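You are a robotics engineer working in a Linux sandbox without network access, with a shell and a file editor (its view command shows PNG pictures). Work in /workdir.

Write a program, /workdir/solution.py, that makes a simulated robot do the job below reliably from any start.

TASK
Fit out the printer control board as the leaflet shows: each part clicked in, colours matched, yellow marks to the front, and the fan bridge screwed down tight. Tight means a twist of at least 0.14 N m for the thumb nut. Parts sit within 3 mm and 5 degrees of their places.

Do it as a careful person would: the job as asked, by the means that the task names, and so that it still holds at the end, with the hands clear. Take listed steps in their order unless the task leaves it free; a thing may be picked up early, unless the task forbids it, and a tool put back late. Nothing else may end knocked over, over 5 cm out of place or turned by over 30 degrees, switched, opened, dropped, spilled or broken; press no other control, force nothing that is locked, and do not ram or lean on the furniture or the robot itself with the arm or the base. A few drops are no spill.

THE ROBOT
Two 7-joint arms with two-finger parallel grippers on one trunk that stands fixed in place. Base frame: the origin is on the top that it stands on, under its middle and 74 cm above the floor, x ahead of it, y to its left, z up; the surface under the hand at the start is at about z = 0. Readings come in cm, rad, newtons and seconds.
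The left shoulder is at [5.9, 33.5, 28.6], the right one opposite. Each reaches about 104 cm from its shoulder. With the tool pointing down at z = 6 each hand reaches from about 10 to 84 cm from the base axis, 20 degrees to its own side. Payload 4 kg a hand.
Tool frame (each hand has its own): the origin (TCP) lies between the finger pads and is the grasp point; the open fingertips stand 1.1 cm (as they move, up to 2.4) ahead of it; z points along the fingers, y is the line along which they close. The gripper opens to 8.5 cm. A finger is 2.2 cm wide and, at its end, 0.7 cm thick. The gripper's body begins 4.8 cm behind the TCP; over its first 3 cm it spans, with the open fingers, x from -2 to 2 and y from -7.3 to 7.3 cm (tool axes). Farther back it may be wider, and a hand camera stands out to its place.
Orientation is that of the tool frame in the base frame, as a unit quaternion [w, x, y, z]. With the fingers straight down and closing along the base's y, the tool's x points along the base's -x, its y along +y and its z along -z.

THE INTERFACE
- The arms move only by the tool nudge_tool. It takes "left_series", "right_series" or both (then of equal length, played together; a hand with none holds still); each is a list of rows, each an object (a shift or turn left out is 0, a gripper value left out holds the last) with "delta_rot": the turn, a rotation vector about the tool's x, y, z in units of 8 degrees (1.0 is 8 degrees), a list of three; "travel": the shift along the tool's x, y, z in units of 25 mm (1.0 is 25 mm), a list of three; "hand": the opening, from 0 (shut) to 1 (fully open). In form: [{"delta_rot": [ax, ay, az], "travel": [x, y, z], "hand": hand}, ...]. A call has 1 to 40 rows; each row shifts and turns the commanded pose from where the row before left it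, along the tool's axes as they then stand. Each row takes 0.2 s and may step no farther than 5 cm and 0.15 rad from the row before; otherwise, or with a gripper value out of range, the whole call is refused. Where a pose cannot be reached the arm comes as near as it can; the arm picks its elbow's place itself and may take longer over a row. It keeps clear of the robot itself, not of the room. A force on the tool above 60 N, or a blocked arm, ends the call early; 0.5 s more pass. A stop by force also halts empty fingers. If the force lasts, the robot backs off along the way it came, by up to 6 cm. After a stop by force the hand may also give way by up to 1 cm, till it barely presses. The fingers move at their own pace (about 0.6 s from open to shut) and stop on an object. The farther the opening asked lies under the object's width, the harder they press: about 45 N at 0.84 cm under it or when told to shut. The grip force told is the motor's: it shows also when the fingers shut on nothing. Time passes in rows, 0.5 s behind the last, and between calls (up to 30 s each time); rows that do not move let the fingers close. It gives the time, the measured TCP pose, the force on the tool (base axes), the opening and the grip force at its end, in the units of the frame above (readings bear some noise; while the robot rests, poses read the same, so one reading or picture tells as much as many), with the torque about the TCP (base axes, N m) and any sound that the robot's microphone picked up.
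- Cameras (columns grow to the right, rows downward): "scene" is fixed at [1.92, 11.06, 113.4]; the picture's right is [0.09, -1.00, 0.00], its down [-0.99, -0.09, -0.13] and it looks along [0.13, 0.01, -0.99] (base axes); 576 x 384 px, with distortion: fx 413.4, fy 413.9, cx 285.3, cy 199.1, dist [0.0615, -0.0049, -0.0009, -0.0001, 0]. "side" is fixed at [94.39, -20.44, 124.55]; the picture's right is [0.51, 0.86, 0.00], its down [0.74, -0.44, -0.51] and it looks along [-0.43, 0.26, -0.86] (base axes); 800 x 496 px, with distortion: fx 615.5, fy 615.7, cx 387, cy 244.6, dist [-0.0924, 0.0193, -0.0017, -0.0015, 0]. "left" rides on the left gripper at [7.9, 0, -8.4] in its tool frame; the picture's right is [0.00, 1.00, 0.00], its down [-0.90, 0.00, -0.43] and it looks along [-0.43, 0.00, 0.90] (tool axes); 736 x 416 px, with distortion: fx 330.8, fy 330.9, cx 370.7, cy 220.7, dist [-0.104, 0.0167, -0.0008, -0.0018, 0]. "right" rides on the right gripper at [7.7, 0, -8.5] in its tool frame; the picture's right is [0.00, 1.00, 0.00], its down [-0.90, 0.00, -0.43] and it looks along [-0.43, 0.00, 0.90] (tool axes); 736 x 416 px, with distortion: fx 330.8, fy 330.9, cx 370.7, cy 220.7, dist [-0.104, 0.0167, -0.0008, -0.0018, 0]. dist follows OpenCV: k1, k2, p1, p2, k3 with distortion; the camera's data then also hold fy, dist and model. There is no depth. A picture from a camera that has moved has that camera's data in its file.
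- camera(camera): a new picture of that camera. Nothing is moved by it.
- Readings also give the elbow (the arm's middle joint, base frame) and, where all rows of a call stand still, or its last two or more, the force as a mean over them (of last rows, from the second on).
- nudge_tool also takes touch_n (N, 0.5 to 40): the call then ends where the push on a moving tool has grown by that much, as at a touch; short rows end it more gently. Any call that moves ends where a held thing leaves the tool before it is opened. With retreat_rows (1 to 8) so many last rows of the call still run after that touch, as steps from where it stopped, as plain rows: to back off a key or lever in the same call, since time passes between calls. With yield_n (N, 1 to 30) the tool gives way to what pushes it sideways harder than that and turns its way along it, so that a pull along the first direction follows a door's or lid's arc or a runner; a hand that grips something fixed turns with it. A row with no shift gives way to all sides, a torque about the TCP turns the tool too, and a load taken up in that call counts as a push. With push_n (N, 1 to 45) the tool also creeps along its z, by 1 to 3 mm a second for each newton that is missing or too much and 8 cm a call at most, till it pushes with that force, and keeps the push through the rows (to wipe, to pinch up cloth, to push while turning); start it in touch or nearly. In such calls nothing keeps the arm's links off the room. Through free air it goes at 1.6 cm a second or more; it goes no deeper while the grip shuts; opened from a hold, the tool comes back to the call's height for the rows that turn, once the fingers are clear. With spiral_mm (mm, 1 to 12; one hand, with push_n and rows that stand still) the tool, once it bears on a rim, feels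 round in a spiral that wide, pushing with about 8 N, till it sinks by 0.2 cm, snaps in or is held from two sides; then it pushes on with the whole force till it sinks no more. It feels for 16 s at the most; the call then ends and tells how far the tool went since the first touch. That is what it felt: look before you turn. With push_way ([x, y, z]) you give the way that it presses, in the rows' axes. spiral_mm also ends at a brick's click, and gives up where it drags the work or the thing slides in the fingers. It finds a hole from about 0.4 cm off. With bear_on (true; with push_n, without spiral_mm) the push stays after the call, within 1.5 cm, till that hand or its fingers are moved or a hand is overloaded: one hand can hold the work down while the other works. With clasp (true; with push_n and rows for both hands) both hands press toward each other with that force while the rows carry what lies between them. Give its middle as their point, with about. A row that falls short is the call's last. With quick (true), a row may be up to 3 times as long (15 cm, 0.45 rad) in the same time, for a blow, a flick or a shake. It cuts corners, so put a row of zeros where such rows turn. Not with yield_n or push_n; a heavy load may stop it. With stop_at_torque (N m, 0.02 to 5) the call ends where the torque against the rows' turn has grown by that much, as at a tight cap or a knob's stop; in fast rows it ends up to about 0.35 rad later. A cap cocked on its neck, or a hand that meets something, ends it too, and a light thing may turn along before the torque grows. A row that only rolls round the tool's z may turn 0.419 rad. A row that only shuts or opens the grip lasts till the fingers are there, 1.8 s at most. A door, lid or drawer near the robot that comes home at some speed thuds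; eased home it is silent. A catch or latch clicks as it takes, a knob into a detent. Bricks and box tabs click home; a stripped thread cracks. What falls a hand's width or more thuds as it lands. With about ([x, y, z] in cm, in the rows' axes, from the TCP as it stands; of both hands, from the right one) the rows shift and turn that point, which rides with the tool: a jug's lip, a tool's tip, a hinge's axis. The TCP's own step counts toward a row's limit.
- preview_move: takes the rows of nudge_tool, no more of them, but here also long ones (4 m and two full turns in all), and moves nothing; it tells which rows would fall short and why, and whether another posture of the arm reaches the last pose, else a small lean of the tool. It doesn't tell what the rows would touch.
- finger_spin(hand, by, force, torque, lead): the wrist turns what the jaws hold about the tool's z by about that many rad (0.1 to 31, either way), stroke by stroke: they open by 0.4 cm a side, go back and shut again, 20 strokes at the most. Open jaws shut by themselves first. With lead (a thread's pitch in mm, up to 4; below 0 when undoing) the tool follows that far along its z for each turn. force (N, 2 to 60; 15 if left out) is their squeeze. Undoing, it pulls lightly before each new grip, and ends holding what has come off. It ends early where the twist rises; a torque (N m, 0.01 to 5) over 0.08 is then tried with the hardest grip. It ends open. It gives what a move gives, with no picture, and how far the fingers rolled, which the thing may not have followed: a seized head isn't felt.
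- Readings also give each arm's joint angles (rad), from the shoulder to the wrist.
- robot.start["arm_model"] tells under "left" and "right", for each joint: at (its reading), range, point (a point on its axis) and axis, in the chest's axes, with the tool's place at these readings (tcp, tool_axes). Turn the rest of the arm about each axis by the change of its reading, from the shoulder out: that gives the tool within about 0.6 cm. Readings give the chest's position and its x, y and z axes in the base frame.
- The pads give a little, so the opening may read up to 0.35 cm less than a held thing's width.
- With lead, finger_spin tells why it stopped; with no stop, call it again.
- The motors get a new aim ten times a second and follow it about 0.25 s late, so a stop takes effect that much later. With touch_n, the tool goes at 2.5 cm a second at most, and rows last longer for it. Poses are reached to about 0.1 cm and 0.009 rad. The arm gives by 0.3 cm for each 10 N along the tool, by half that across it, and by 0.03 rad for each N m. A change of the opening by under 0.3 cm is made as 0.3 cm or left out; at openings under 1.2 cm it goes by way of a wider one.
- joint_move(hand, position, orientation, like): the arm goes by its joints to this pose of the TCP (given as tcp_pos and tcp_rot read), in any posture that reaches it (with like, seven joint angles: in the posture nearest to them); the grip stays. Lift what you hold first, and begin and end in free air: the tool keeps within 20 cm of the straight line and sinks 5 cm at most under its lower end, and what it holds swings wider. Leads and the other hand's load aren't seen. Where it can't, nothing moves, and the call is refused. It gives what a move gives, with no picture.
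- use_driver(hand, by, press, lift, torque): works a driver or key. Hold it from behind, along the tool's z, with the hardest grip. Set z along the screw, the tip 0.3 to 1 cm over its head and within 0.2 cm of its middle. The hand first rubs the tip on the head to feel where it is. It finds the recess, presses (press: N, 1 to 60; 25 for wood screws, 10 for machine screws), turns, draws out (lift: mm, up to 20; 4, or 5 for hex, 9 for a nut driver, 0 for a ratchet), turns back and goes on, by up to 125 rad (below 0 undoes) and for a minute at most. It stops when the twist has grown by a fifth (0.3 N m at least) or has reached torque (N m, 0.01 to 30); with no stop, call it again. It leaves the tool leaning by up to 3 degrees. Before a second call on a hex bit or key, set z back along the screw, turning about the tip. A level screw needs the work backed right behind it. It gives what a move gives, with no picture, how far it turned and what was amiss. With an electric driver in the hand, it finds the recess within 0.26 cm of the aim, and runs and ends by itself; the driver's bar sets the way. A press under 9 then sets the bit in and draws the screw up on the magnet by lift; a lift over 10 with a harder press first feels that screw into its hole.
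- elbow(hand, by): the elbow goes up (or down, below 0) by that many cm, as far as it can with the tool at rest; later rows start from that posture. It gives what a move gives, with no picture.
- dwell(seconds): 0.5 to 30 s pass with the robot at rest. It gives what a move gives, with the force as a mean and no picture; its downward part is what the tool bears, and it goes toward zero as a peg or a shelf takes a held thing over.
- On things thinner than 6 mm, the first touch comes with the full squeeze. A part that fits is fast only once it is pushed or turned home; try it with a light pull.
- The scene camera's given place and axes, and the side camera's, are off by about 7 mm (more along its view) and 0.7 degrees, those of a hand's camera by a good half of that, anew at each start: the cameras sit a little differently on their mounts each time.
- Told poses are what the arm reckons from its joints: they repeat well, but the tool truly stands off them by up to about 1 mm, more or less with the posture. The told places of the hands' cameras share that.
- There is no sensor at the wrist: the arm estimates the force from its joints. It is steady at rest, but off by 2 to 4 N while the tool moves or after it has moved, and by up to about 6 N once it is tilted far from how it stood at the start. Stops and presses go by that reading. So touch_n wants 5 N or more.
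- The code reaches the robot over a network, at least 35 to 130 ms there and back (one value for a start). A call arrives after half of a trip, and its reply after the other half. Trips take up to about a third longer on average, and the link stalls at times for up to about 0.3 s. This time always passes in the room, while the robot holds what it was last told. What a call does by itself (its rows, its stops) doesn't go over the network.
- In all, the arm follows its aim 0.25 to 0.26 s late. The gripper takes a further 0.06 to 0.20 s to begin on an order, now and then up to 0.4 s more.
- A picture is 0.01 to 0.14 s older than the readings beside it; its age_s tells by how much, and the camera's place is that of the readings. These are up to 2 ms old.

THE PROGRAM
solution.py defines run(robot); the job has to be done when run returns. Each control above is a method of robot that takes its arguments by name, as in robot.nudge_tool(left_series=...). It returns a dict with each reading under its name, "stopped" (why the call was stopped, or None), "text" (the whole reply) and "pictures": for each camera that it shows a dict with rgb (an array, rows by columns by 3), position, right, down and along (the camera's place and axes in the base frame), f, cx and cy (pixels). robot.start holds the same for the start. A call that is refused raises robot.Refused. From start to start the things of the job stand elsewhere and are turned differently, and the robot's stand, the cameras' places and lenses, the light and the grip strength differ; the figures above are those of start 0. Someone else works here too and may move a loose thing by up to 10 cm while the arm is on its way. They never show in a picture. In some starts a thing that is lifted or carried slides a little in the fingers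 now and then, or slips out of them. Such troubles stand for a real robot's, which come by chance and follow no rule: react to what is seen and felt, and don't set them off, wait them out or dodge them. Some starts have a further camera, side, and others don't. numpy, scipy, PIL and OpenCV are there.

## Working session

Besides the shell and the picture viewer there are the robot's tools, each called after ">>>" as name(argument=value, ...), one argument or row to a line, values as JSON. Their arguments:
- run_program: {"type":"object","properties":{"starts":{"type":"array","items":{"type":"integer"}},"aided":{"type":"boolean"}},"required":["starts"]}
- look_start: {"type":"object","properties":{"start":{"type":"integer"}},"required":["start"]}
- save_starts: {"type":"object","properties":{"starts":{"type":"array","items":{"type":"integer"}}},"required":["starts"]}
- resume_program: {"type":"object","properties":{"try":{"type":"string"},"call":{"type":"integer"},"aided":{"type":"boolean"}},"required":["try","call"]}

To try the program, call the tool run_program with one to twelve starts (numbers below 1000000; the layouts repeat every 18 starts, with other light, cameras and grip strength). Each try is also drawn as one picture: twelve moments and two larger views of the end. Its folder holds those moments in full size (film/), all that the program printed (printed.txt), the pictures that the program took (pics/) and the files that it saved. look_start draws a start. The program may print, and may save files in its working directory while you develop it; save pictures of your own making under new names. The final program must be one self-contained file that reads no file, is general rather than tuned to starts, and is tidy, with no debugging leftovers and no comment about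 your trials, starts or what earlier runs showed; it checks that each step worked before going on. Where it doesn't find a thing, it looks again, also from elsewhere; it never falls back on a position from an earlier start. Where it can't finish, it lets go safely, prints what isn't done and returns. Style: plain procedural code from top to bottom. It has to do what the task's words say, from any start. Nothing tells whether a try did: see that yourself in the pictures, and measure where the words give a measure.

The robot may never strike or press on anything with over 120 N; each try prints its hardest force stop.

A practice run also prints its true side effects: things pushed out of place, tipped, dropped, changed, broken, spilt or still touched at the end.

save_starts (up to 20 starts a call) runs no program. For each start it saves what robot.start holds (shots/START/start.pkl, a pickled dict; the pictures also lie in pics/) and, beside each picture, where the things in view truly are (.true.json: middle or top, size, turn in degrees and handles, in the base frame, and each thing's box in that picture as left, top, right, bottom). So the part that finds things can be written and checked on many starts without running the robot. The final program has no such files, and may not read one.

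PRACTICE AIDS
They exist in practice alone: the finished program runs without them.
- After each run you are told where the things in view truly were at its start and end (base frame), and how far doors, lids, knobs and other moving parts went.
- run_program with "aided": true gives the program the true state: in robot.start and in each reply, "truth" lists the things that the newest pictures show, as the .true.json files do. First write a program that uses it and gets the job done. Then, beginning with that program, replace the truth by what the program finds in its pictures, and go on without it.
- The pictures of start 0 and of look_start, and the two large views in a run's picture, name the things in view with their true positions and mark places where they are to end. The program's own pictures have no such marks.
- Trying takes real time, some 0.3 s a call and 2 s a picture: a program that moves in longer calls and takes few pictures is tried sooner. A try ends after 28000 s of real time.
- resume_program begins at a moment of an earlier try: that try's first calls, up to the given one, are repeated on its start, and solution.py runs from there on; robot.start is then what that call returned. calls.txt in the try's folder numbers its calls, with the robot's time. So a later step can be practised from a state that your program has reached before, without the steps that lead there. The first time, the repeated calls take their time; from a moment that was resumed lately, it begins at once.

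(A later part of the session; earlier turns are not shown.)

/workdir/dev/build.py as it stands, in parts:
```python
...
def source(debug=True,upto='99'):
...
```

```bash
cd /workdir/dev; cat src/50_look.py src/70_handle.py
```

```text
# ---------------------------------------------------------------- looking

SURVEY = [(38, 16), (13, 16), (16, 52), (46, 50), (36, 36)]
SECOND_SURVEY = [(26, 2), (4, 14), (6, 48), (28, 58), (54, 32), (24, 26)]


def take_view(cell, hand):
    view = make_view(note_readings(cell, cell.robot.camera(camera=hand.name))["pictures"][hand.name], hand.mount)
    usual = np.median(hand.gains, 0) if hand.gains else table_gain(view.image, np.ones(3) / 255, 0.2)
    view.gain, other = table_gain(view.image, usual, 0.09), other_of(cell, hand)
    hand.gains.append(view.gain)
    view.tool = hand.tool = view.told @ inverse(hand.camera)
    view.hand = hand.name
    view.hiders = [(finger_shape(h.gap), h.tool) for h in (hand, other)] + arm_shapes(hand)[:2] + arm_shapes(other)
    view.gap = hand.gap; view.tag = getattr(cell, "tag", None); dump("view", dict(packview(view), truth=getattr(cell, "truth", None)))  #DBG
    return view


def aim_camera(hand, point, distance, rots):
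    """Tool poses with the given orientations that put a point on the camera's axis."""
    return pose(rots, point - (rots @ (hand.camera[:3, 3] + distance * hand.camera[:3, 2])))


def leaning(rolls, leans):
    """Orientations of a tool that points down, turned about the vertical and leaning about its own y."""
    return np.array([turn(roll * Z) @ DOWN @ turn(lean * Y) for roll in rolls for lean in leans])


def survey(cell, spots):
    """Pictures from high above the spots, each hand on its own side."""
    views = []
    cell.tag = "survey"  #DBG
    for hand in cell.hands:
        for x, y in spots:
            targets = aim_camera(hand, np.array([x, hand.side * y, 0.0]), 42, leaning([0, np.pi], [25 * DEG]))
            go_to_best(cell, [(hand, targets, 0)])
            views.append(take_view(cell, hand))
    return views


def map_of(cell, views, margin=-1.0):
    return table_map(views, known_things(cell)) * (within_table(cell.table, GRID) > margin)[..., None]


def inspect_board(cell, board):
    """Close pictures of the board from three sides with each hand."""
    views = []
    cell.tag = "board"  #DBG
    for hand in cell.hands:
        for roll, lean in ((0, 0), (90, 15), (-90, -5)):
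            rolls = np.arctan2(board[1, 1], board[0, 1]) + roll * DEG + np.array([0, 0.3, -0.3])
            if go_to_best(cell, [(hand, aim_camera(hand, board[:3, 3], 21, leaning(rolls, [lean * DEG])), [0, 1, 1])])[0]:
                views.append(take_view(cell, hand))
    return views


def find_furniture(cell, views):
    """Add the leaflet, the parts holder, the fan bridge and its rest to what is known."""
    foot, agreement = find_leaflet(views, map_of(cell, views, 0.0), cell.board)
    cell.furniture.update(leaflet=(LEAFLET, foot @ LEAFLET_LEAN), foot=(LEAFLET_FOOT, foot), edge=beyond_table(cell.table))
    evidence_map = map_of(cell, views, 0.0)
    log("leaflet", agreement, foot[:3, 3])  #DBG
    off_leaflet = distance_to(LEAFLET_FOOT, carry(inverse(foot), GRID.reshape(-1, 3))).reshape(GRID.shape[:2]) > 3
    frames = stamp(layer(evidence_map, "white") * off_leaflet, HOLDER, "white", HALF_TURN, 3)
    frame, agreement = best_level_fit(HOLDER, frames + [half_turned(f) for f in frames], views, known_things(cell))
    if agreement > 0.3:
        cell.furniture["holder"] = HOLDER, frame
    log("holder", agreement, frame[:3, 3])  #DBG
    bridge = part_named(cell, "fan bridge")
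    fit = locate_bridge(bridge.thing, views, evidence_map, known_things(cell))
    if fit and fit.colours > 1:
        bridge.frame = fit.frame
        frame = find_rest(views, evidence_map, fit.frame, known_things(cell))
        if frame is not None:
            cell.furniture["rest"] = REST, frame
        log("bridge", fit.colours, fit.edges, fit.frame[:3, 3])  #DBG


def part_named(cell, name):
    return next(part for part in cell.parts if part.name == name)


def find_missing(cell, views):
    """Look in the views for every part whose place is not known."""
    evidence_map, bridge = map_of(cell, views), part_named(cell, "fan bridge")
    if bridge.frame is None:
        fit = locate_bridge(bridge.thing, views, evidence_map, known_things(cell))
        bridge.frame = fit.frame if fit and fit.colours > 1 else None
    missing = [part for part in cell.parts if part.frame is None and part is not bridge]
    find_parts(missing, views, evidence_map, known_things(cell), cell.table)


def note_clutter(cell, views):
    cell.clutter = find_clutter(views, map_of(cell, views, 2.0), known_things(cell))
    log("clutter", [np.r_[bounds(t)[0][:2], bounds(t)[1]].round().astype(int).tolist() for t, _ in cell.clutter])  #DBG


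def study_table(cell):
    """Find the board and all else on the table, and set the cameras right. False if there is no board."""
    views = []
    for spots in (SURVEY, SECOND_SURVEY):
        views += survey(cell, spots)
        evidence_map = table_map(views, known_things(cell))
        cell.table = table_outline(evidence_map)
        board = find_board(views, evidence_map * (within_table(cell.table, GRID) > 0)[..., None])
        if board is not None:
            break
    else:
        return False
    cell.furniture["board"] = BOARD, board
    note_clutter(cell, views)
    foot = find_leaflet(views, evidence_map, board)[0]
    cell.clutter += [(LEAFLET, foot @ shift(y=-2) @ LEAFLET_LEAN), (LEAFLET_FOOT, foot)]
    cell.board = calibrate(cell.hands, views + inspect_board(cell, board), board)
    cell.furniture["board"] = BOARD, cell.board
    find_furniture(cell, views)
    find_missing(cell, views)
    if any(part.frame is None for part in cell.parts):
        views += survey(cell, SECOND_SURVEY)
        find_missing(cell, views)
    note_clutter(cell, views)
    return True


def look_at(cell, point, distances):
    """Two close views of a point, taken side by side, and the hand that took them.

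    The more setbacks there have been, the more it varies from where it looks."""
    options, things = [], obstacles(cell)
    for hand in cell.hands:
        balls = hand_balls(hand.gap)
        for distance, charge in zip(distances, (0, 4, 8)):
            targets = aim_camera(hand, point, distance, leaning(np.arange(8) * np.pi / 4, np.array([0, 15, -15]) * DEG))
            free = np.minimum(*(room_clearance(things, carry(targets @ shift(y=y), balls[:, :3]), balls[:, 3])
                                for y in (-5.5, 5.5))) > 1.5
            if free.any():
                costs = charge + (hand.side * point[1] < -5) * 3 + cell.random.uniform(0, cell.setbacks, free.sum())
                options.append((hand, targets[free] @ shift(y=-5.5), costs))
    hand, target = go_to_best(cell, options)
    if hand is None:
        return None, []
    views = [take_view(cell, hand)]
    for step in (shift(y=11), shift(y=-7, z=-3), shift(x=6, z=-3)):
        if len(views) == 1 and go_near(cell, hand, target @ step):
            views.append(take_view(cell, hand))
    return hand, views


def search_for(cell, part):
    """Look for a part that is not where it was: around that place first, then all over the table."""
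    log("   search", part.name, part.last_place)  #DBG
    views = []
    if part.last_place is not None:
        views += look_at(cell, part.last_place, (28, 35, 42))[1]
    if views and is_nut(part):
        loose = shift(z=THREAD) @ seats(cell, part)[0]
        fit = locate_part(part.thing, views, carry(loose, middle_of(part.thing)), 0.5, known_things(cell), loose)
        log("   on stud?", fit.colours, fit.edges, (fit.frame - loose)[:3, 3])  #DBG
        if is_convincing(fit):
            part.frame = fit.frame
            return
    for spots in ([], SURVEY, SECOND_SURVEY):
        views += survey(cell, spots)
        if views:
            find_missing(cell, views)
        if part.frame is not None:
            return
    part.ruled_out = []


# ---------------------------------------------------------------- handling parts

def squared_up(thing, frame):
    """A ring's pose with its x level; other poses as they are."""
    if not is_ring(thing):
        return frame
    axis = frame[:3, 2]
    level = unit(np.cross(Z if abs(axis[2]) < 0.999 else Y, axis))
    rot = np.stack([level, np.cross(axis, level), axis], 1)
    return pose(rot, carry(frame, middle_of(thing)) - rot @ middle_of(thing))


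def is_convincing(fit):
    return fit is not None and min(fit.colours, fit.edges) > 0.2 and fit.colours + 2 * fit.edges > 1.7


def look_for(cell, part):
    """Find a part anew from close by, or forget its place if it is not there. Gives the hand that looked."""
    centre = centre_of(part)
    hand, views = look_at(cell, centre, (19, 25, 33))
    known, fit = known_things(cell, part), None
    if views and part.name == "fan bridge":
        fit = locate_bridge(part.thing, views, table_map(views, known), known)
    elif views:
        fit = locate_part(part.thing, views, centre, 0.7, known, part.frame)
    if fit: log("   looked", hand.name, len(views), carry(fit.frame, middle_of(part.thing)), "tilt", np.arccos(fit.frame[2, 2].clip(-1, 1)) / DEG, "colours", fit.colours, "edges", fit.edges); dump("fit", dict(what="looked", name=part.name, frame=fit.frame, n=len(views)))  #DBG
    if is_convincing(fit):
        part.frame = squared_up(part.thing, fit.frame)
    else:
        part.ruled_out += [centre] if views else []
        forget(part, centre)
    return hand


def closeups_of(thing, frame, views, known, more):
    radius = np.linalg.norm(np.subtract(*bounds(thing))) / 2 + more
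    return [evidence(view, carry(frame, middle_of(thing)), radius, known) for view in views]


def refit(thing, frame, views, closeups, known, spread, axes):
    """A fit close to a known pose."""
    return judge(thing, *fit_edges(thing, frame, views, (6, 4, 2, 2), edge_step(thing), spread, axes, known), closeups)


def moved_like(thing, frame, fit, share=1.0):
    """The shift that takes a thing's middle from a pose to that of a fit, or a share of it."""
    return pose(at=share * (carry(fit.frame, middle_of(thing)) - carry(frame, middle_of(thing))))


def grip(cell, hand, width):
    """Shut the fingers; whether they stop on something of about that width."""
    set_gap(cell, hand, 0)
    log("   grip", hand.name, hand.gap, "for", width)  #DBG
    return max(width - 0.4, 0.15) < hand.gap < width + 0.3


def let_go(cell, hand, more):
    hand.held = None
    set_gap(cell, hand, hand.gap + more)


def close_in(cell, hand, target):
    """Bring the open fingers round a part from just behind; whether they get there without meeting anything."""
    slide(cell, hand, target @ shift(z=-2.4), target @ shift(z=-1.6), step=1.2)
    if slide(cell, hand, target, step=0.3, touch_n=9)["stopped"]:
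        log("   touched", (inverse(target) @ hand.tool)[:3, 3], hand.force)  #DBG
        slide(cell, hand, hand.tool @ shift(z=-0.1))
        return is_near(hand.tool, target, 0.3, 0.05)
    settle(cell, hand, target)
    return True


def shove(cell, part):
    """Push or drag a part that cannot be gripped where it lies a little way toward the open."""
    for hand, posture, (above, start, _, end), on_top in plan_shove(cell, part):
        set_gap(cell, hand, 0)
        if go(cell, hand, posture, above, onward=[start, end]) and not rows_fall_short(cell, hand, [start, end]):
            way, met = (end - start)[:3, 3], slide(cell, hand, start, step=0.4, touch_n=9)["stopped"]
            if on_top:
                push_down(cell, hand, 6)
                slide(cell, hand, pose(at=way) @ hand.tool, step=0.5, push_n=6, push_way=(-hand.tool[2, :3]).tolist())
            elif not met:
                slide(cell, hand, end, step=0.5, touch_n=10)
            moved = max((hand.tool - start)[:3, 3] @ unit(way) - (0 if on_top else 0.5), 0)
            part.frame, part.failed_grips = pose(at=moved * unit(way)) @ part.frame, []
            log("   shoved to", centre_of(part), on_top)  #DBG
            slide(cell, hand, shift(z=3) @ hand.tool @ shift(z=-0.5), step=1.0)
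            return


def pick_up(cell, part):
    """Look at a part, grip it and lift it."""
    looker = look_for(cell, part)
    if part.frame is None:
        return
    for hand, posture, tool, width, opening in plan_pick(cell, part, looker):
        target = part.frame @ tool
        part.failed_grips.append(tool)
        set_gap(cell, hand, opening)
        if go(cell, hand, posture, target @ shift(z=-3), onward=[target]) and not rows_fall_short(cell, hand, [target]):
            break
    else:
        log("   NO PICK")  #DBG
        shove(cell, part)
        return
    views, known = [take_view(cell, hand)], known_things(cell, part)
    fit = refit(part.thing, part.frame, views, closeups_of(part.thing, part.frame, views, known, 0.8), known,
                [0.3, 0.3, 0.005, 0.003, 0.003, 0.05], np.eye(3))
    log("   before grip", (fit.frame - part.frame)[:3, 3], fit.colours, fit.edges); dump("fit", dict(what="before", name=part.name, frame=fit.frame, n=1))  #DBG
    target = moved_like(part.thing, part.frame, fit) @ target
    if fit.colours < 2 and not is_convincing(fit):
        return
    if close_in(cell, hand, target) and grip(cell, hand, width):
        hand.held, part.in_hand, part.failed_picks = part, inverse(hand.tool) @ target @ inverse(tool), 0
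        part.in_hand[1, 3], part.misses = inverse(tool)[1, 3], 0 if abs(hand.gap - width) < 0.22 else 4
        if is_on_stud(part, part.frame, seats(cell, part)[0]):
            return
        lift = entry_height(part) + 1.5 if np.linalg.norm((seats(cell, part)[0] - part.frame)[:2, 3]) < 1 else 0
        slide(cell, hand, shift(z=1.2) @ hand.tool, shift(z=max(lift, 4)) @ hand.tool, step=0.7)
        see_in_hand(cell, hand)
    else:
        set_gap(cell, hand, max(opening, hand.gap + 0.5))
        slide(cell, hand, target @ shift(z=-3))


def locate_held(part, tool, views, known, slack):
    """The best fit of a held part, which may have slid between the pads or have its yellow mark on another side.

    The slack is how far the views' cameras may be off from the hand that holds it."""
    thing, in_hand, marked = part.thing, part.in_hand, len(part.turns) == 1
    middle = middle_of(thing)
    closeups = closeups_of(thing, tool @ in_hand, views, known, 1.5)
    for closeup in closeups:
        closeup.gain = np.maximum(closeup.gain, 0.6 * closeup.gain[:, [BLACK]])
    usual = surface_of(thing)[2].sum(1).mean() * sum(c.weight * c.share for c in closeups) + 1e-6

    def charge(frames):
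        apart = np.linalg.norm(carry(frames, middle[None])[:, 0] - carry(in_hand, middle), axis=1)
        return 0.4 * apart ** 2 + 2 * angle_between(frames[:, :3, :3], in_hand[:3, :3]) ** 2

    def refined(frame, depth, pitch, bonus):
        spread = np.array([0.15, 0.02, depth, 0.005, pitch, 0.005]) + slack * np.repeat([1, 0.04], 3)
        fit = refit(thing, frame, views, closeups, known, spread, tool[:3, :3])
        fit.bonus = bonus
        fit.value += bonus + (0.5 * max(mark_seen(thing, fit.frame, views), 0) if marked else 0)
        return fit

    slid = climb(lambda frames: region_score(thing, tool @ frames, closeups)[0] / usual - charge(frames),
                 np.tile(in_hand, (4, 1, 1)), middle, [0.3, 0, 0.3, 0, 0.2, 0], 1)[0][:1]
    fits = [refined(tool @ in_hand, 0.02, 0.01, 0.7), refined(tool @ slid[0], 0.1, 0.05, -charge(slid)[0])]
    fit, turns = max(fits, key=lambda f: f.value), pose(yaws(4 if slack else 2)[1:])
    fits += [refined(frame, 0.02, 0.01, fit.bonus - 0.7) for frame in fit.frame @ turns if marked]
    fit = max(fits, key=lambda f: f.value)
    change = inverse(tool) @ fit.frame @ inverse(in_hand)  #DBG
    log("   offered" if slack else "   in hand", carry(inverse(tool) @ fit.frame, middle) - carry(in_hand, middle), turn_vector(change[:3, :3]) / DEG, "colours", fit.colours, "edges", fit.edges, np.array([f.value for f in fits]))  #DBG
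    return fit


def see_in_hand(cell, hand):
    """Take a view and find in it how the held part sits between the fingers."""
    part, view = hand.held, take_view(cell, hand)
    fit = locate_held(part, hand.tool, [view], known_things(cell), 0.0)
    dump("fit", dict(what="held", name=part.name, frame=fit.frame, prior=part.in_hand, n=1))  #DBG
    if fit.colours > 0.3 and fit.edges > 0.3:
        part.in_hand = inverse(hand.tool) @ fit.frame


def hand_over(cell, giver):
    """Pass a part to the other hand, which takes it by its top. False if there is no way to do so."""
    part, taker = giver.held, other_of(cell, giver)
    for frame, tool, width, giving, taking in plan_hand_over(cell, giver):
        if go(cell, giver, giving, frame @ inverse(part.in_hand)):
            set_gap(cell, taker, width + 2.5)
            if go(cell, taker, taking, frame @ tool @ WATCHING, onward=[frame @ tool], may_shoo=False):
                break
    else:
        return False
    views, frame = [take_view(cell, taker)], giver.tool @ part.in_hand
    slide(cell, taker, frame @ tool @ shift(z=-2.8))
    views.append(take_view(cell, taker))
    fit = locate_held(part, giver.tool, views, known_things(cell), 0.25)
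    dump("fit", dict(what="offered", name=part.name, frame=fit.frame, prior=part.in_hand, n=2))  #DBG
    if not is_like(part.thing, fit.frame, frame, 0.45, 0.12):
        part.in_hand, part.misses = inverse(giver.tool) @ fit.frame, part.misses + 1
        slide(cell, taker, taker.tool @ shift(z=-4))
        return True
    target = moved_like(part.thing, frame, fit, 0.55) @ frame @ tool
    set_gap(cell, taker, width + 1.2)
    if close_in(cell, taker, target) and grip(cell, taker, width):
        let_go(cell, giver, max(np.ptp(corners_of(part.thing) @ part.in_hand[1, :3]) - giver.gap, 0) + 1.2)
        taker.held, part.in_hand = part, inverse(taker.tool) @ target @ inverse(tool)
        part.in_hand[1, 3] = inverse(tool)[1, 3]
        slide(cell, giver, giver.tool @ shift(z=-5), step=1.0)
        see_in_hand(cell, taker)
    else:
        part.misses += 2
        set_gap(cell, taker, max(width, taker.gap) + 1.2)
        slide(cell, taker, target @ shift(z=-6))
    return True


def set_down(cell, hand):
    """Put the held part on a free spot of the table, as nearly upright as the grip allows."""
    part, things = hand.held, obstacles(cell)
    tool, balls, options = inverse(part.in_hand), hand_balls(hand.gap + 0.9), []
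    spots = open_spots(cell, 0.0, 5)
    for way in resting_ways(part.thing):
        rots = yaws(8) @ turn_onto(way, -Z)
        if tool[:3, 2] @ way > np.cos(58 * DEG):
            frames = pose(rots, spots[:, None] + (corners_of(part.thing) @ way).max() * Z).reshape(-1, 4, 4)
            sunk = max(0.0, 0.1 - hand_clearance(frames[:1] @ tool, np.array([hand.gap]), [])[0])
            targets = shift(z=sunk) @ frames @ tool
            free = room_clearance(things, carry(targets, balls[:, :3]), balls[:, 3], False) > 1
            upright = abs(way[2]) if is_reversible(part.thing) else -way[2]
            options.append((hand, shift(z=3) @ targets[free], 4 * (1 - upright) + 30 * sunk))
    if go_to_best(cell, [option for option in options if len(option[1])])[0]:
        slide(cell, hand, shift(z=-3.1) @ hand.tool, step=0.3, touch_n=7)
    else:
        slide(cell, hand, shift(z=-hand.tool[2, 3]) @ hand.tool, step=0.4, touch_n=7)
    part.frame, part.failed_grips, part.set_downs = hand.tool @ part.in_hand, [], part.set_downs + 1
    log("   set down", centre_of(part))  #DBG
    let_go(cell, hand, 1.2)
    slide(cell, hand, hand.tool @ shift(z=-4), step=1.0)
```

```bash
cd /workdir/dev; cat src/60_grips.py
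```

```text
# ---------------------------------------------------------------- planning grips

PAD_HALF = 1.1
BETWEEN_HANDS = 0.25
HOVER = 1.2  # how far a part is held above its socket or stud while the hand looks
WATCHING = shift(y=5, z=-5)  # from where a hand first looks at a part that it is to take over


def profile(thing, axis):
    """The thing seen along an axis: the cells of its outline, where it begins and ends in each, and a cell's area."""
    step = 0.06 + np.linalg.norm(np.subtract(*bounds(thing))) / 250
    plane = turn_onto(Z, axis)[:, :2].T
    ends = corners_of(thing) @ plane.T
    lines = [np.arange(low + step / 3, high, step) for low, high in zip(ends.min(0), ends.max(0))]
    cells = np.stack(np.meshgrid(*lines), -1).reshape(-1, 2) @ plane
    near, far = (side * (cast(thing, cells - 30 * side * axis, np.tile(side * axis, (len(cells), 1)))[0] - 30)
                 for side in (1, -1))
    inside = np.isfinite(near)
    return cells[inside], near[inside], far[inside], step ** 2


def sample_grips(thing, axis, ways):
    """Grips that close along an axis of the thing and come in one of the ways.

    For each: the tool's pose in the thing's frame, the width, the size of the patch of contact, how far it is
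    off the pads' middle, and how far the fingertips reach past its beginning."""
    cells, near, far, area = profile(thing, axis)
    grips = []
    for way in ways:
        across = np.cross(axis, way)
        u, v = cells @ across, cells @ way
        depths = np.arange(v.min() + 0.25, min(v.max() + 0.5, v.min() + 3), 0.06)
        for side in middle_of(thing) @ across + np.arange(-12, 13) * max(0.14, np.ptp(u) / 64):
            swept = (np.abs(u - side) < PAD_HALF + 0.18) & (v < depths[:, None] + 0.12)
            low, high = np.where(swept, near, 99).min(1), np.where(swept, far, -99).max(1)
            touch = (np.abs(u - side) < PAD_HALF - 0.08) & (v < depths[:, None] - 0.05) & \
                (near < low[:, None] + 0.07) & (far > high[:, None] - 0.07)
            count = touch.sum(1)
            keep = (count * area > 0.06) & (high - low > 0.3) & (high - low < FULL_GAP - 1.5)
            width = (high - low)[keep]
            at = side * across + np.outer(depths[keep] - finger_tip(width), way) + np.outer((high + low)[keep] / 2, axis)
            grips.append((pose(np.stack([across, axis, way], 1), at), width, np.sqrt(count[keep] * area),
                          (touch[keep] @ u) / count[keep] - side, depths[keep] - np.where(touch[keep], v, 99).min(1)))
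    return [np.concatenate(column) for column in zip(*grips)]


def join_grips(samples):
    """Samples as one record, each grip with the hand either way round."""
    tools, width, hold, off, bite = (np.concatenate(column) for column in zip(*samples))
    return Record(tools=np.r_[tools, half_turned(tools)], width=np.tile(width, 2), hold=np.tile(hold, 2),
                  off=np.abs(np.tile(off, 2)), bite=np.tile(bite, 2))


def select(grips, which):
    return Record(**{name: column[which] for name, column in vars(grips).items()})


def jaw_axes(thing):
    return yaws(4, np.pi)[:, :, 0] if is_ring(thing) else np.array([X, Y])


def hand_clearance(tools, gaps, things, table=True):
    """The room that the hand has in each pose, with its own opening."""
    clear, gaps = np.zeros(len(tools)), np.round(gaps, 1)
    for gap in np.unique(gaps):
        balls = hand_balls(gap)
        clear[gaps == gap] = room_clearance(things, carry(tools[gaps == gap], balls[:, :3]), balls[:, 3], table, 0.4)
    return clear


def tip_corners(tools, widths):
    """The corners of the fingertips in each pose."""
    signs = np.array(list(itertools.product((-1, 1), (-1, 1), (0, 0.7))))
    x, y = np.tile(signs[:, 0] * PAD_HALF, (len(tools), 1)), signs[:, 1] * (widths[:, None] / 2 + signs[:, 2])
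    return carry(tools, np.stack([x, y, finger_tip(widths)[:, None] + 0 * x], -1))


def upright(tool):
    """The nearest orientation in which a tool points straight down."""
    return turn_onto(tool[:3, 2], -Z) @ tool[:3, :3]


def is_nut(part):
    return "nut" in part.name


def on_studs(part):
    return any(word in part.name for word in ("spacer", "bridge", "nut"))


def entry_height(part):
    """How far above its seat a part is when it first meets its socket or stud."""
    return STUD_TOP - part.place[2, 3] if on_studs(part) else -bounds(part.thing)[0][2]


def seats(cell, part):
    """The poses in which the part counts as fitted."""
    return cell.board @ part.place @ part.turns


def most_lean(part):
    """How far the hand may lean while it fits a part."""
    return (5 if is_nut(part) else 20) * DEG


def fitting_room(cell, part, tools, widths):
    """For each grip and seat, the room that the hand has when it lets go there; -9 if it leans too far."""
    goals = seats(cell, part)[None] @ tools[:, None]
    steep = goals[..., 2, 2] < -np.cos(most_lean(part))
    room, things = np.full(steep.shape, -9.0), obstacles(cell, part)
    widths = np.broadcast_to(widths[:, None], steep.shape)[steep]
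    room[steep] = np.minimum(*(hand_clearance(goals[steep], widths + more, things) for more in (0, 0.9)))
    return room


def seat_postures(cell, hand, part, tools, widths, least):
    """The ways in which a hand can fit a part with some grips: the grip's index, the seat, the posture, the room."""
    room = fitting_room(cell, part, tools, widths)
    grip, seat = np.nonzero(room > least)
    goals = seats(cell, part)[seat] @ tools[grip]
    pressing = np.array([pose(upright(goal), goal[:3, 3]) for goal in goals]).reshape(-1, 4, 4)
    runs = np.stack([shift(z=entry_height(part) + HOVER) @ goals, goals, pressing], 1)
    index, joints = reaches(hand, runs, obstacles(cell, part), HAND_BALLS, 0.5)
    return Record(grip=grip[index], seat=seats(cell, part)[seat[index]], joints=joints, room=room[grip, seat][index])


def top_grips(thing, axes):
    """Firm grips from straight above (or below, where that is the same) on the middle of a thing's upper end."""
    grips = join_grips([sample_grips(thing, axis, [-Z, Z] if is_reversible(thing) else [-Z]) for axis in axes])
    grips.value = 3 * np.minimum(grips.hold, 0.9) + 2 * np.minimum(grips.bite, 0.35) + \
        np.minimum(grips.bite, 0.9) - grips.off
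    return select(grips, (grips.off < 0.15) & (grips.hold > 0.3) & (grips.bite < 1.5))


def fitting_grips(cell, hand, part, grips):
    """Of some grips, the best one in each direction with which a hand can fit the part."""
    room = fitting_room(cell, part, grips.tools, grips.width).max(1, initial=-9)
    grips.value = grips.value + 2 * np.minimum(room, 0.3)
    grips = select(grips, room > 0.12)
    grips = select(grips, best_of_each(np.c_[directions(grips), grips.bite > 0.55], grips.value))
    grips = select(grips, np.unique(seat_postures(cell, hand, part, grips.tools, grips.width, 0.12).grip))
    return select(grips, best_of_each(directions(grips), grips.value)[:3])


def can_fit(cell, hand, part):
    """Whether a hand gets to a part's place with the part taken from above."""
    grips = top_grips(part.thing, [X] if is_ring(part.thing) else [X, Y])
    return len(fitting_grips(cell, hand, part, select(grips, grips.bite < 0.75)).value) > 0


def free_top(thing, tools, widths):
    """How much of the thing's upper end each grip leaves for the other hand."""
    low, high = bounds(thing)
    heights, ways = tip_corners(tools, widths)[..., 2], tools[:, 2, 2]
    free = np.where(ways > -0.12, high[2] - heights.max(1) + 2 * np.minimum(ways, 0), 0)
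    if is_reversible(thing):
        free = np.maximum(free, np.where(ways < 0.12, heights.min(1) - low[2] - 2 * np.maximum(ways, 0), 0))
    return free


def best_of_each(groups, values, count=1):
    """The indices of the highest values in each group, the highest first."""
    if not len(values):
        return np.zeros(0, int)
    group = np.unique(groups, axis=0, return_inverse=True)[1].ravel()
    order = np.lexsort((-values, group))
    chosen = order[np.arange(len(order)) - np.searchsorted(group[order], group[order]) < count]
    return chosen[np.argsort(-values[chosen])]


def directions(grips):
    return (grips.tools[:, :3, 1:3].reshape(-1, 6) * 20).round()


def grips_from_above(thing, frame):
    """Grips on a thing where it lies that close about level and come from above, straight or leaning."""
    down, samples = -frame[2, :3], []
    for axis in np.r_[jaw_axes(thing), [Z]]:
        if abs(axis @ down) < 0.75:
            steep, side = unit(down - (axis @ down) * axis), np.cross(Z, axis)
            square = [way for way in (Z, -Z, side, -side) if way @ steep > 0.5 and abs(way @ axis) < 0.01]
            leans = np.array([0, 13, -13, 27, -27, 42, -42, 55, -55]) * DEG
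            samples.append(sample_grips(thing, axis, square + list(turn(np.outer(leans, axis)) @ steep)))
    return join_grips(samples)


def picking_grips(cell, part):
    """Collision-free grips on a part where it lies, with the opening to come in with and a value each.

    Further values tell what a grip is good for: to fit the part directly, to pass it on, to stand it upright."""
    thing, frame = part.thing, part.frame
    grips = grips_from_above(thing, frame)
    apart = [(distance_to(t, carry(inverse(f), centre_of(part)[None]))[0], t, f) for t, f in obstacles(cell, part)]
    things, close = ([(t, f) for distance, t, f in apart if distance < limit] for limit in (22, 4))
    tips = room_clearance(close, tip_corners(frame @ grips.tools, grips.width), np.zeros(8))
    lean = np.arccos(np.clip(-(frame @ grips.tools)[:, 2, 2], -1, 1))
    free = free_top(thing, grips.tools, grips.width) - BETWEEN_HANDS
    steep = np.abs(grips.tools[:, 2, 2]) if is_reversible(thing) else -grips.tools[:, 2, 2]
    grips.value = 2.5 * np.minimum(grips.hold, 0.55) + 0.7 * np.minimum(grips.hold, 1.1) - 0.9 * lean ** 2 - \
        0.1 * grips.off + 1.5 * np.minimum(tips, 0.12) + 3 * np.minimum(grips.bite - 0.35, 0) + \
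        0.5 * np.minimum(grips.bite, 0.85) - 0.2 * np.maximum(np.abs(grips.tools[:, 0, 3]) - 1.7, 0)
    grips.direct = (5 - 4 * np.sqrt(1 - np.minimum(steep, 1)) - 0.6 * grips.off) * \
        (steep > np.cos(most_lean(part))) * (on_studs(part) | (grips.bite > 0.36))
    grips.passing = (free > 0.4) * (1 + 1.6 * np.minimum(free, 0.85) - 0.6 * np.maximum(lean - 0.5, 0) +
                                    0.3 * (grips.tools[:, 2, 0] < 0))
    grips.standing = 0.8 * (steep > np.cos(55 * DEG)) * (resting_ways(thing)[:, 2].min() < -0.99)
    grips = select(grips, (tips > 0.05) & (lean < 62 * DEG))
    if not is_ring(thing):
        fits = grips.direct > 0
        corners = tip_corners(part.place @ grips.tools[fits], grips.width[fits])
        grips.direct[fits] *= room_clearance([(BOARD, pose())], corners, np.zeros(8), False) > 0.14
    bins, kept = np.c_[directions(grips), (grips.tools[:, :3, 3] / 0.28).round()], []
    for bonus in (1, grips.direct, grips.passing):
        values = (grips.value + bonus + 9) * (bonus > 0)
        spread = best_of_each(bins, values)
        spread = spread[values[spread] > 0]
        kept.append(spread[best_of_each(directions(grips)[spread], values[spread], 8)])
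    grips = select(grips, np.unique(np.concatenate(kept)))
    tools = frame @ grips.tools
    wide, narrow = (np.minimum.reduce([hand_clearance(tools @ shift(z=-back), grips.width + more, things, False)
                                       for back in (0, 1.2, 2.5)]) for more in (1.1, 0.5))
    grips.opening = grips.width + np.where(wide > 0.12, 1.1, 0.5)
    room = np.minimum(np.where(wide > 0.12, wide, narrow), hand_clearance(tools, grips.width, things, False))
    balls = hand_balls(FULL_GAP)
    off_trunk = room_clearance([cell.furniture["trunk"]], carry(tools, balls[:, :3]), balls[:, 3], False, 3.0)
    grips.value += 0.8 * np.minimum(room, 0.4) - 0.4 * (wide <= 0.12) + 0.5 * off_trunk
    return select(grips, (room > 0.04) & (hand_clearance(tools, grips.opening, []) > 0.04))


def plan_pick(cell, part, favourite):
    """The best ways to pick a part up, as (hand, posture before the grip, tool in the part's frame, width, opening)."""
    grips, choices = picking_grips(cell, part), []
    for tool in part.failed_grips:
        grips.value -= 2.0 * (angle_between(grips.tools[:, :3, :3], tool[:3, :3]) < 0.3)
    fits = np.flatnonzero(grips.direct > 0)
    fits = fits[fitting_room(cell, part, grips.tools[fits], grips.width[fits]).max(1, initial=-9) > 0.1]
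    fits = fits[best_of_each(directions(grips)[fits], (grips.value + grips.direct)[fits])][:24]
    for hand in cell.hands:
        direct = np.zeros(len(grips.value), bool)
        direct[fits[seat_postures(cell, hand, part, grips.tools[fits], grips.width[fits], 0.1).grip]] = True
        use = np.maximum.reduce([grips.direct * direct, grips.passing * can_fit(cell, other_of(cell, hand), part),
                                 grips.standing])
        values = grips.value + use - 2 * part.set_downs * (use <= 0)
        best = best_of_each(directions(grips), values)
        tools = part.frame @ grips.tools[best]
        index, joints = reaches(hand, np.stack([tools @ shift(z=-3), tools], 1), obstacles(cell, part), HAND_BALLS, 0.3)
        index = best[index]
        values = values[index] - 0.06 * effort(cell, hand, joints) - 0.3 * (hand is not favourite)
        values += 0.04 * min(hand.side * part.frame[1, 3] + 10, 0) + cell.random.uniform(0, 0.2 * cell.setbacks)
        choices += [(values[k], hand, joints[k], grips.tools[index[k]], grips.width[index[k]], grips.opening[index[k]])
                    for k in best_of_each(index, values)[:4]]
    choices.sort(key=lambda choice: -choice[0])
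    if choices: k = [np.allclose(t, choices[0][3]) for t in grips.tools].index(True); cell.plan = (choices[0][1].name, select(grips, k)); log("   pick plan", choices[0][1].name, "value", choices[0][0], "hold", grips.hold[k], "bite", grips.bite[k], "direct", grips.direct[k], "pass", grips.passing[k], "w", grips.width[k], grips.opening[k], "lean", np.arccos(min(1, -(part.frame @ grips.tools[k])[2, 2])) / DEG, "jaw", grips.tools[k][:3, 1], "way", grips.tools[k][:3, 2], len(choices))  #DBG
    return [choice[1:] for choice in choices]


def shoving_runs(part, way, length, on_top):
    """Tool poses above the start, at the start, midway and at the end of a shove, for many ways to hold the hand.

    The shut fingertips either push the part from behind or, less surely, bear on its top and drag it."""
    hull = carry(part.frame, hull_points(part.thing))
    rots = leaning(np.arange(12) * np.pi / 6, np.array([0, 13, -13, 27, -27, 45, -45]) * DEG)
    tips = tip_corners(pose(rots), np.zeros(len(rots)))
    if on_top:
        lowest = tips[..., 2] < tips[..., 2].min(1, keepdims=True) + 0.01
        above = centre_of(part) + 9 * Z
        top = above - cast(part.thing, carry(inverse(part.frame), above), -part.frame[2:3, :3])[0].clip(0, 9) * Z
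        starts = top + 0.2 * Z - (tips * lowest[..., None]).sum(1) / lowest.sum(1, keepdims=True)
    else:
        behind = ((hull - centre_of(part)) @ way).min() - np.ptp(tips @ way, axis=1) / 2 - 0.5
        starts = centre_of(part) - tips.mean(1) + np.outer(behind, way)
        starts[:, 2] = hull[:, 2].min() + 0.18 - tips[..., 2].min(1)
    return pose(rots[:, None], starts[:, None] + [3 * Z, 0 * Z, length / 2 * way, length * way])


def shoving_goals(cell, part):
    """The best few shifts of a part over the table, as (value, way, length); only a short one may graze something."""
    things, hull = obstacles(cell, part), carry(part.frame, hull_points(part.thing)) + 0.2 * Z
    grips = grips_from_above(part.thing, part.frame)
    tips = tip_corners(part.frame @ grips.tools, grips.width)[..., 2].min(1)
    grips = select(grips, (tips > 0.05) & ((part.frame @ grips.tools)[:, 2, 2] < -0.85))
    grips = select(grips, best_of_each(directions(grips), np.minimum(grips.hold, 0.6) - 0.1 * grips.bite - 0.1 * grips.off))
    level = unit(part.frame[:3, np.abs(part.frame[2, :2]).argmin()] * [1, 1, 0])
    needed, goals = min(room_clearance(things, hull[None], np.zeros(len(hull)))[0] - 0.1, 0.1), []
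    for way, length in itertools.product(yaws(16) @ level, (1.2, 3, 6, 10, 20)):
        goal, steps = centre_of(part) + length * way, pose(at=np.outer(np.linspace(0, length, 11)[1:], way))
        blocked = (np.minimum.accumulate(room_clearance(things, carry(steps, hull), np.zeros(len(hull)))) < needed).mean()
        if blocked < (0.7 if length < 2 else 0.01) and \
                within_table(cell.table, goal) > min(6, within_table(cell.table, centre_of(part))):
            low, high = room_clearance(things, goal + np.array([[0.5 * Z], [10 * Z]]), np.zeros(1), False, 12.0)
            free = hand_clearance(steps[-1] @ part.frame @ grips.tools, grips.width + 0.5, things, False) > 0.1
            goals.append((min(low, 4) + 0.6 * high - 0.15 * length + min(free.sum(), 3) - 15 * blocked, way, length))
    return sorted(goals, key=lambda goal: -goal[0])[:30]


def plan_shove(cell, part):
    """The best ways to move a part toward the open, as (hand, posture, tool poses, whether on its top)."""
    things, balls = obstacles(cell, part), hand_balls(0.0)
    tips, options, choices = balls[balls[:, 2] > 0], [], []
    for (value, way, length), on_top in itertools.product(shoving_goals(cell, part), (False, True)):
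        runs, steps = shoving_runs(part, way, length, on_top), pose(at=np.outer(np.arange(1, length), way))
        room = np.min([room_clearance(things + [(part.thing, part.frame)] * (k < 2), carry(runs[:, k], balls[:, :3]),
                                      balls[:, 3], False, 1.0) for k in range(4)] +
                      [room_clearance(things, carry(step @ runs[:, 1], tips[:, :3]), tips[:, 3], False, 1.0)
                       for step in steps], 0)
        values = value + 2 * room - 1.5 * runs[:, 0, 2, 2] - 4 * on_top
        options += [(values[k], runs[k], on_top) for k in np.flatnonzero(room > 0.1)]
    if not options:
        return []
    values, runs, on_top = map(np.array, zip(*sorted(options, key=lambda option: -option[0])[:150]))
    for hand in cell.hands:
        index, joints = reaches(hand, runs, things, HAND_BALLS, 0.5)
        worths = values[index] - 0.06 * effort(cell, hand, joints) + cell.random.uniform(0, 0.2 * cell.setbacks, len(index))
        choices += [(worths[k], hand, joints[k], runs[index[k]], on_top[index[k]]) for k in best_of_each(index, worths)[:4]]
    log("   shove plan", len(runs), [(round(float(c[0]), 1), c[1].name, (c[3][3] - c[3][1])[:2, 3].round(1).tolist(), bool(c[4])) for c in choices[::4]])  #DBG
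    return [choice[1:] for choice in sorted(choices, key=lambda choice: -choice[0])]


def taking_grips(cell, giver):
    """The best few grips in which the other hand can take a held part and fit it."""
    part, given = giver.held, inverse(giver.held.in_hand)
    grips = top_grips(part.thing, [unit(given[:3, 1] * [1, 1, 0] + 1e-6 * X)] if is_ring(part.thing) else [X, Y])
    fingers = [(finger_shape(giver.gap), given)]
    apart = np.minimum(*(hand_clearance(grips.tools, grips.width + more, fingers, False) for more in (0, 1.2)))
    grips.value += 2 * apart + 0.6 * (grips.tools[:, :3, 0] @ given[:3, 2] < -0.5)
    return fitting_grips(cell, other_of(cell, giver), part, select(grips, apart > BETWEEN_HANDS - 0.03))


def plan_hand_over(cell, giver):
    """The best ways for the other hand to take a part by its top.

    Each is the part's pose, the taker's tool in the part's frame, the width, and the two postures."""
    taker, given = other_of(cell, giver), inverse(giver.held.in_hand)
    holding = hand_balls(giver.gap, load_of(giver))
    grips, things, choices = taking_grips(cell, giver), obstacles(cell), []
    spots, ends = open_spots(cell, 0.0, 6), [giver.tool[:3, 3], seats(cell, giver.held)[0, :3, 3]]
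    detours = 0.25 * np.arange(len(spots)) + 0.05 * np.linalg.norm(spots[:, None] - ends, axis=2).sum(1)
    options = itertools.product(zip(grips.tools, grips.width, grips.value), (7, 12, 19, 27))
    for (tool, width, value), height in sorted(options, key=lambda option: option[1] > 15):
        balls = hand_balls(width + 1.2)
        bodies = carry(tool, balls[:, :3])[None], balls[:, 3], carry(given, HAND_BALLS[:, :3])[None], HAND_BALLS[:, 3]
        if len(choices) > 4 or ball_clearance(*bodies)[0] < 0.5:
            continue
        between = unit(given[:3, 2] + tool[:3, 2] - 0.05 * given[:3, 0])
        hinge = unit(np.cross(between, tool[:3, 2]))
        rots = (yaws(12)[:, None] @ turn_onto(between, -Z) @ turn(np.outer([0, 0.3, -0.3], hinge))).reshape(-1, 3, 3)
        rots = rots[taker.side * (rots @ (given[:3, 2] - tool[:3, 2]))[:, 1] > 0.2]
        frames = pose(rots, spots[:, None] + height * Z - rots @ given[:3, 3]).reshape(-1, 4, 4)
        first, giving = reaches(giver, frames[:, None] @ given @ np.array([pose(), shift(z=-4)]), things, holding, 2)
        usable = np.unique(first)
        runs = frames[usable, None] @ tool @ np.array([WATCHING, pose()])
        second, taking = reaches(taker, runs, things, balls, 2)
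        pairs = np.argwhere(first[:, None] == usable[second])
        costs = effort(cell, giver, giving)[pairs[:, 0]] + effort(cell, taker, taking)[pairs[:, 1]]
        seated = seat_postures(cell, taker, giver.held, tool[None], np.array([width]), 0.12).joints
        costs += 1.5 * np.linalg.norm(taking[:, None] - seated, axis=2).min(1, initial=9)[pairs[:, 1]]
        costs += (detours + 3 * hazard(cell, spots + height * Z))[first[pairs[:, 0]] // max(len(rots), 1)]
        for k in np.argsort(costs)[:25]:
            a, b = pairs[k]
            arms = arm_balls(giver, giving[a], HAND_BALLS[:2]) + arm_balls(taker, taking[b], HAND_BALLS[:2])
            if ball_clearance(*arms)[0] > 4:
                choices.append((0.15 * costs[k] - value, frames[first[a]], tool, width, giving[a], taking[b]))
    choices.sort(key=lambda choice: choice[0])
    log("   hand-over plan", "bite", grips.bite, "w", grips.width, grips.value, len(choices), *([choices[0][1][:3, 3], "tip z", carry(choices[0][2], finger_tip(choices[0][3]) * Z), "jaw", choices[0][2][:3, 1]] if choices else []))  #DBG
    return [choice[1:] for choice in choices[:5]]


def open_spots(cell, height, count):
    """Places over the table between the arms, well apart, the ones with most room around them first."""
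    spots = GRID[::6, ::6].reshape(-1, 3)
    apart = np.array([np.linalg.norm((spots - hand.points[0])[:, :2], axis=1) for hand in cell.hands])
    spots = spots[(within_table(cell.table, spots) > 10) & (apart.min(0) > 26) & (apart.max(0) < 72) & (spots[:, 0] > 20)]
    room = np.minimum.reduce([distance_to(t, carry(inverse(f), spots)) for t, f in obstacles(cell)])
    tall = np.minimum.reduce([distance_to(t, carry(inverse(f), spots + 18 * Z)) for t, f in obstacles(cell)])
    values = np.minimum(room, 6) + 0.6 * np.minimum(tall, 17) - 0.03 * np.abs(spots[:, 1]) - hazard(cell, spots + 10 * Z)
    chosen = []
    for spot in spots[np.argsort(-values)]:
        if len(chosen) < count and all(np.linalg.norm(spot - other) > 11 for other in chosen):
            chosen.append(spot)
    return np.array(chosen) * [1, 1, 0] + height * Z
```

```bash
cd /workdir/dev; grep -l CRASH ../runs/02*/log.txt; python3 - <<'E'
import glob,ast,re
import build
for f in sorted(glob.glob('src/*.py')):
    if 'dbg' in f: continue
    for i,l in enumerate(open(f),1):
        if '#DBG' not in l and len(l.rstrip('\n'))>120: print(f,i,len(l)-1)
s=build.source(False)
t=ast.parse(s)
names=[n.name for n in t.body if isinstance(n,(ast.FunctionDef,ast.ClassDef))]
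for n in t.body:
    if isinstance(n,ast.Assign):
        for x in ast.walk(n.targets[0]):
            if isinstance(x,ast.Name): names.append(x.id)
used={}
for n in ast.walk(t):
    if isinstance(n,ast.Name) and isinstance(n.ctx,ast.Load): used[n.id]=used.get(n.id,0)+1
print('unused',[n for n in names if n not in used])
# unused locals / params
for f in ast.walk(t):
    if isinstance(f,ast.FunctionDef):
        st={a.arg for a in f.args.args}|{x.id for x in ast.walk(f) if isinstance(x,ast.Name) and isinstance(x.ctx,ast.Store)}
        ld={x.id for x in ast.walk(f) if isinstance(x,ast.Name) and isinstance(x.ctx,ast.Load)}
        u=st-ld-{'_'}
        if u: print(f.name,u)
import builtins
alln=set(names)|set(dir(builtins))|{'np','cv2','itertools','Record','ConvexHull','Rotation'}
for f in t.body:
    if isinstance(f,ast.FunctionDef):
        st={x.arg for x in ast.walk(f) if isinstance(x,ast.arg)}|{x.id for x in ast.walk(f) if isinstance(x,ast.Name) and isinstance(x.ctx,ast.Store)}|{x.name for x in ast.walk(f) if isinstance(x,(ast.FunctionDef,ast.ExceptHandler))}
        u={x.id for x in ast.walk(f) if isinstance(x,ast.Name) and isinstance(x.ctx,ast.Load)}-st-alln
        if u: print('UNDEF',f.name,u)
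print(len(s.splitlines()))
E
cat src/05_dbg.py
```

```text
src/32_regions.py 61 123
src/34_locate.py 108 123
src/35_scene.py 24 122
src/35_scene.py 46 121
src/41_moves.py 175 123
src/42_cell.py 36 122
src/50_look.py 54 122
src/50_look.py 62 123
src/60_grips.py 43 121
src/60_grips.py 284 124
src/60_grips.py 289 122
src/60_grips.py 315 124
src/60_grips.py 316 124
src/60_grips.py 374 122
src/60_grips.py 377 121
src/80_fit.py 30 122
unused ['pixel_rays', 'run']
2590
import pickle, time, os
T0 = time.time(); LOG = []; CLOCK = [0.0]
def log(*a):
    s = ' '.join(np.array2string(x, precision=2, suppress_small=True, max_line_width=200) if isinstance(x, np.ndarray) else ('%.2f' % x if isinstance(x, (float, np.floating)) else str(x)) for x in a)
    with open('log.txt', 'a') as f: f.write('[%4.0f|%4.0f] %s\n' % (CLOCK[0], time.time() - T0, s))
def log_reply(cell, reply):
    if 'clock' in reply: CLOCK[0] = reply['clock']
    extra = {k: v for k, v in reply.items() if not any(k.endswith(e) for e in ('_tcp_pos', '_tcp_rot', '_contact_force', '_wrist_torque', '_finger_gap', '_gripper_force', 'joint angles', '_elbow')) and k not in ('text', 'clock', 'chest position', 'chest axes', 'truth', 'pictures', 'arm_model') and 'joints allow' not in k and 'mean force' not in k and not k.startswith('stopped in') and v}
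    if extra: log('   reply', extra)
    if reply.get('truth'): cell.truth = reply['truth']
def dump(name, obj):
    with open('dump.pkl', 'ab') as f: pickle.dump((name, CLOCK[0], obj), f)
def packview(v):
    d = dict(vars(v)); d['mount'] = v.mount.copy()
    d['hiders'] = [(dict(vars(t), cache={}), f) for t, f in v.hiders]; d.pop('cache', None)
    return d
def save_cell(cell, name):
    def plain(o, memo={}):
        return o
    robot = cell.robot; cell.robot = None
    seeds = [(h.__dict__.pop('seeds', None), h.__dict__.pop('seed_tools', None)) for h in cell.hands]
    with open(name + '.pkl', 'wb') as f: pickle.dump(cell, f)
    cell.robot = robot
    for h, (a, b) in zip(cell.hands, seeds):
        if a is not None: h.seeds, h.seed_tools = a, b
    log('saved', name, 'calls', CALLS[0])
def load_cell(robot, path):
    cell = pickle.load(open(path, 'rb')); cell.robot = robot
    if robot is not None: note_readings(cell, robot.start)
    return cell
CALLS = [0]
```

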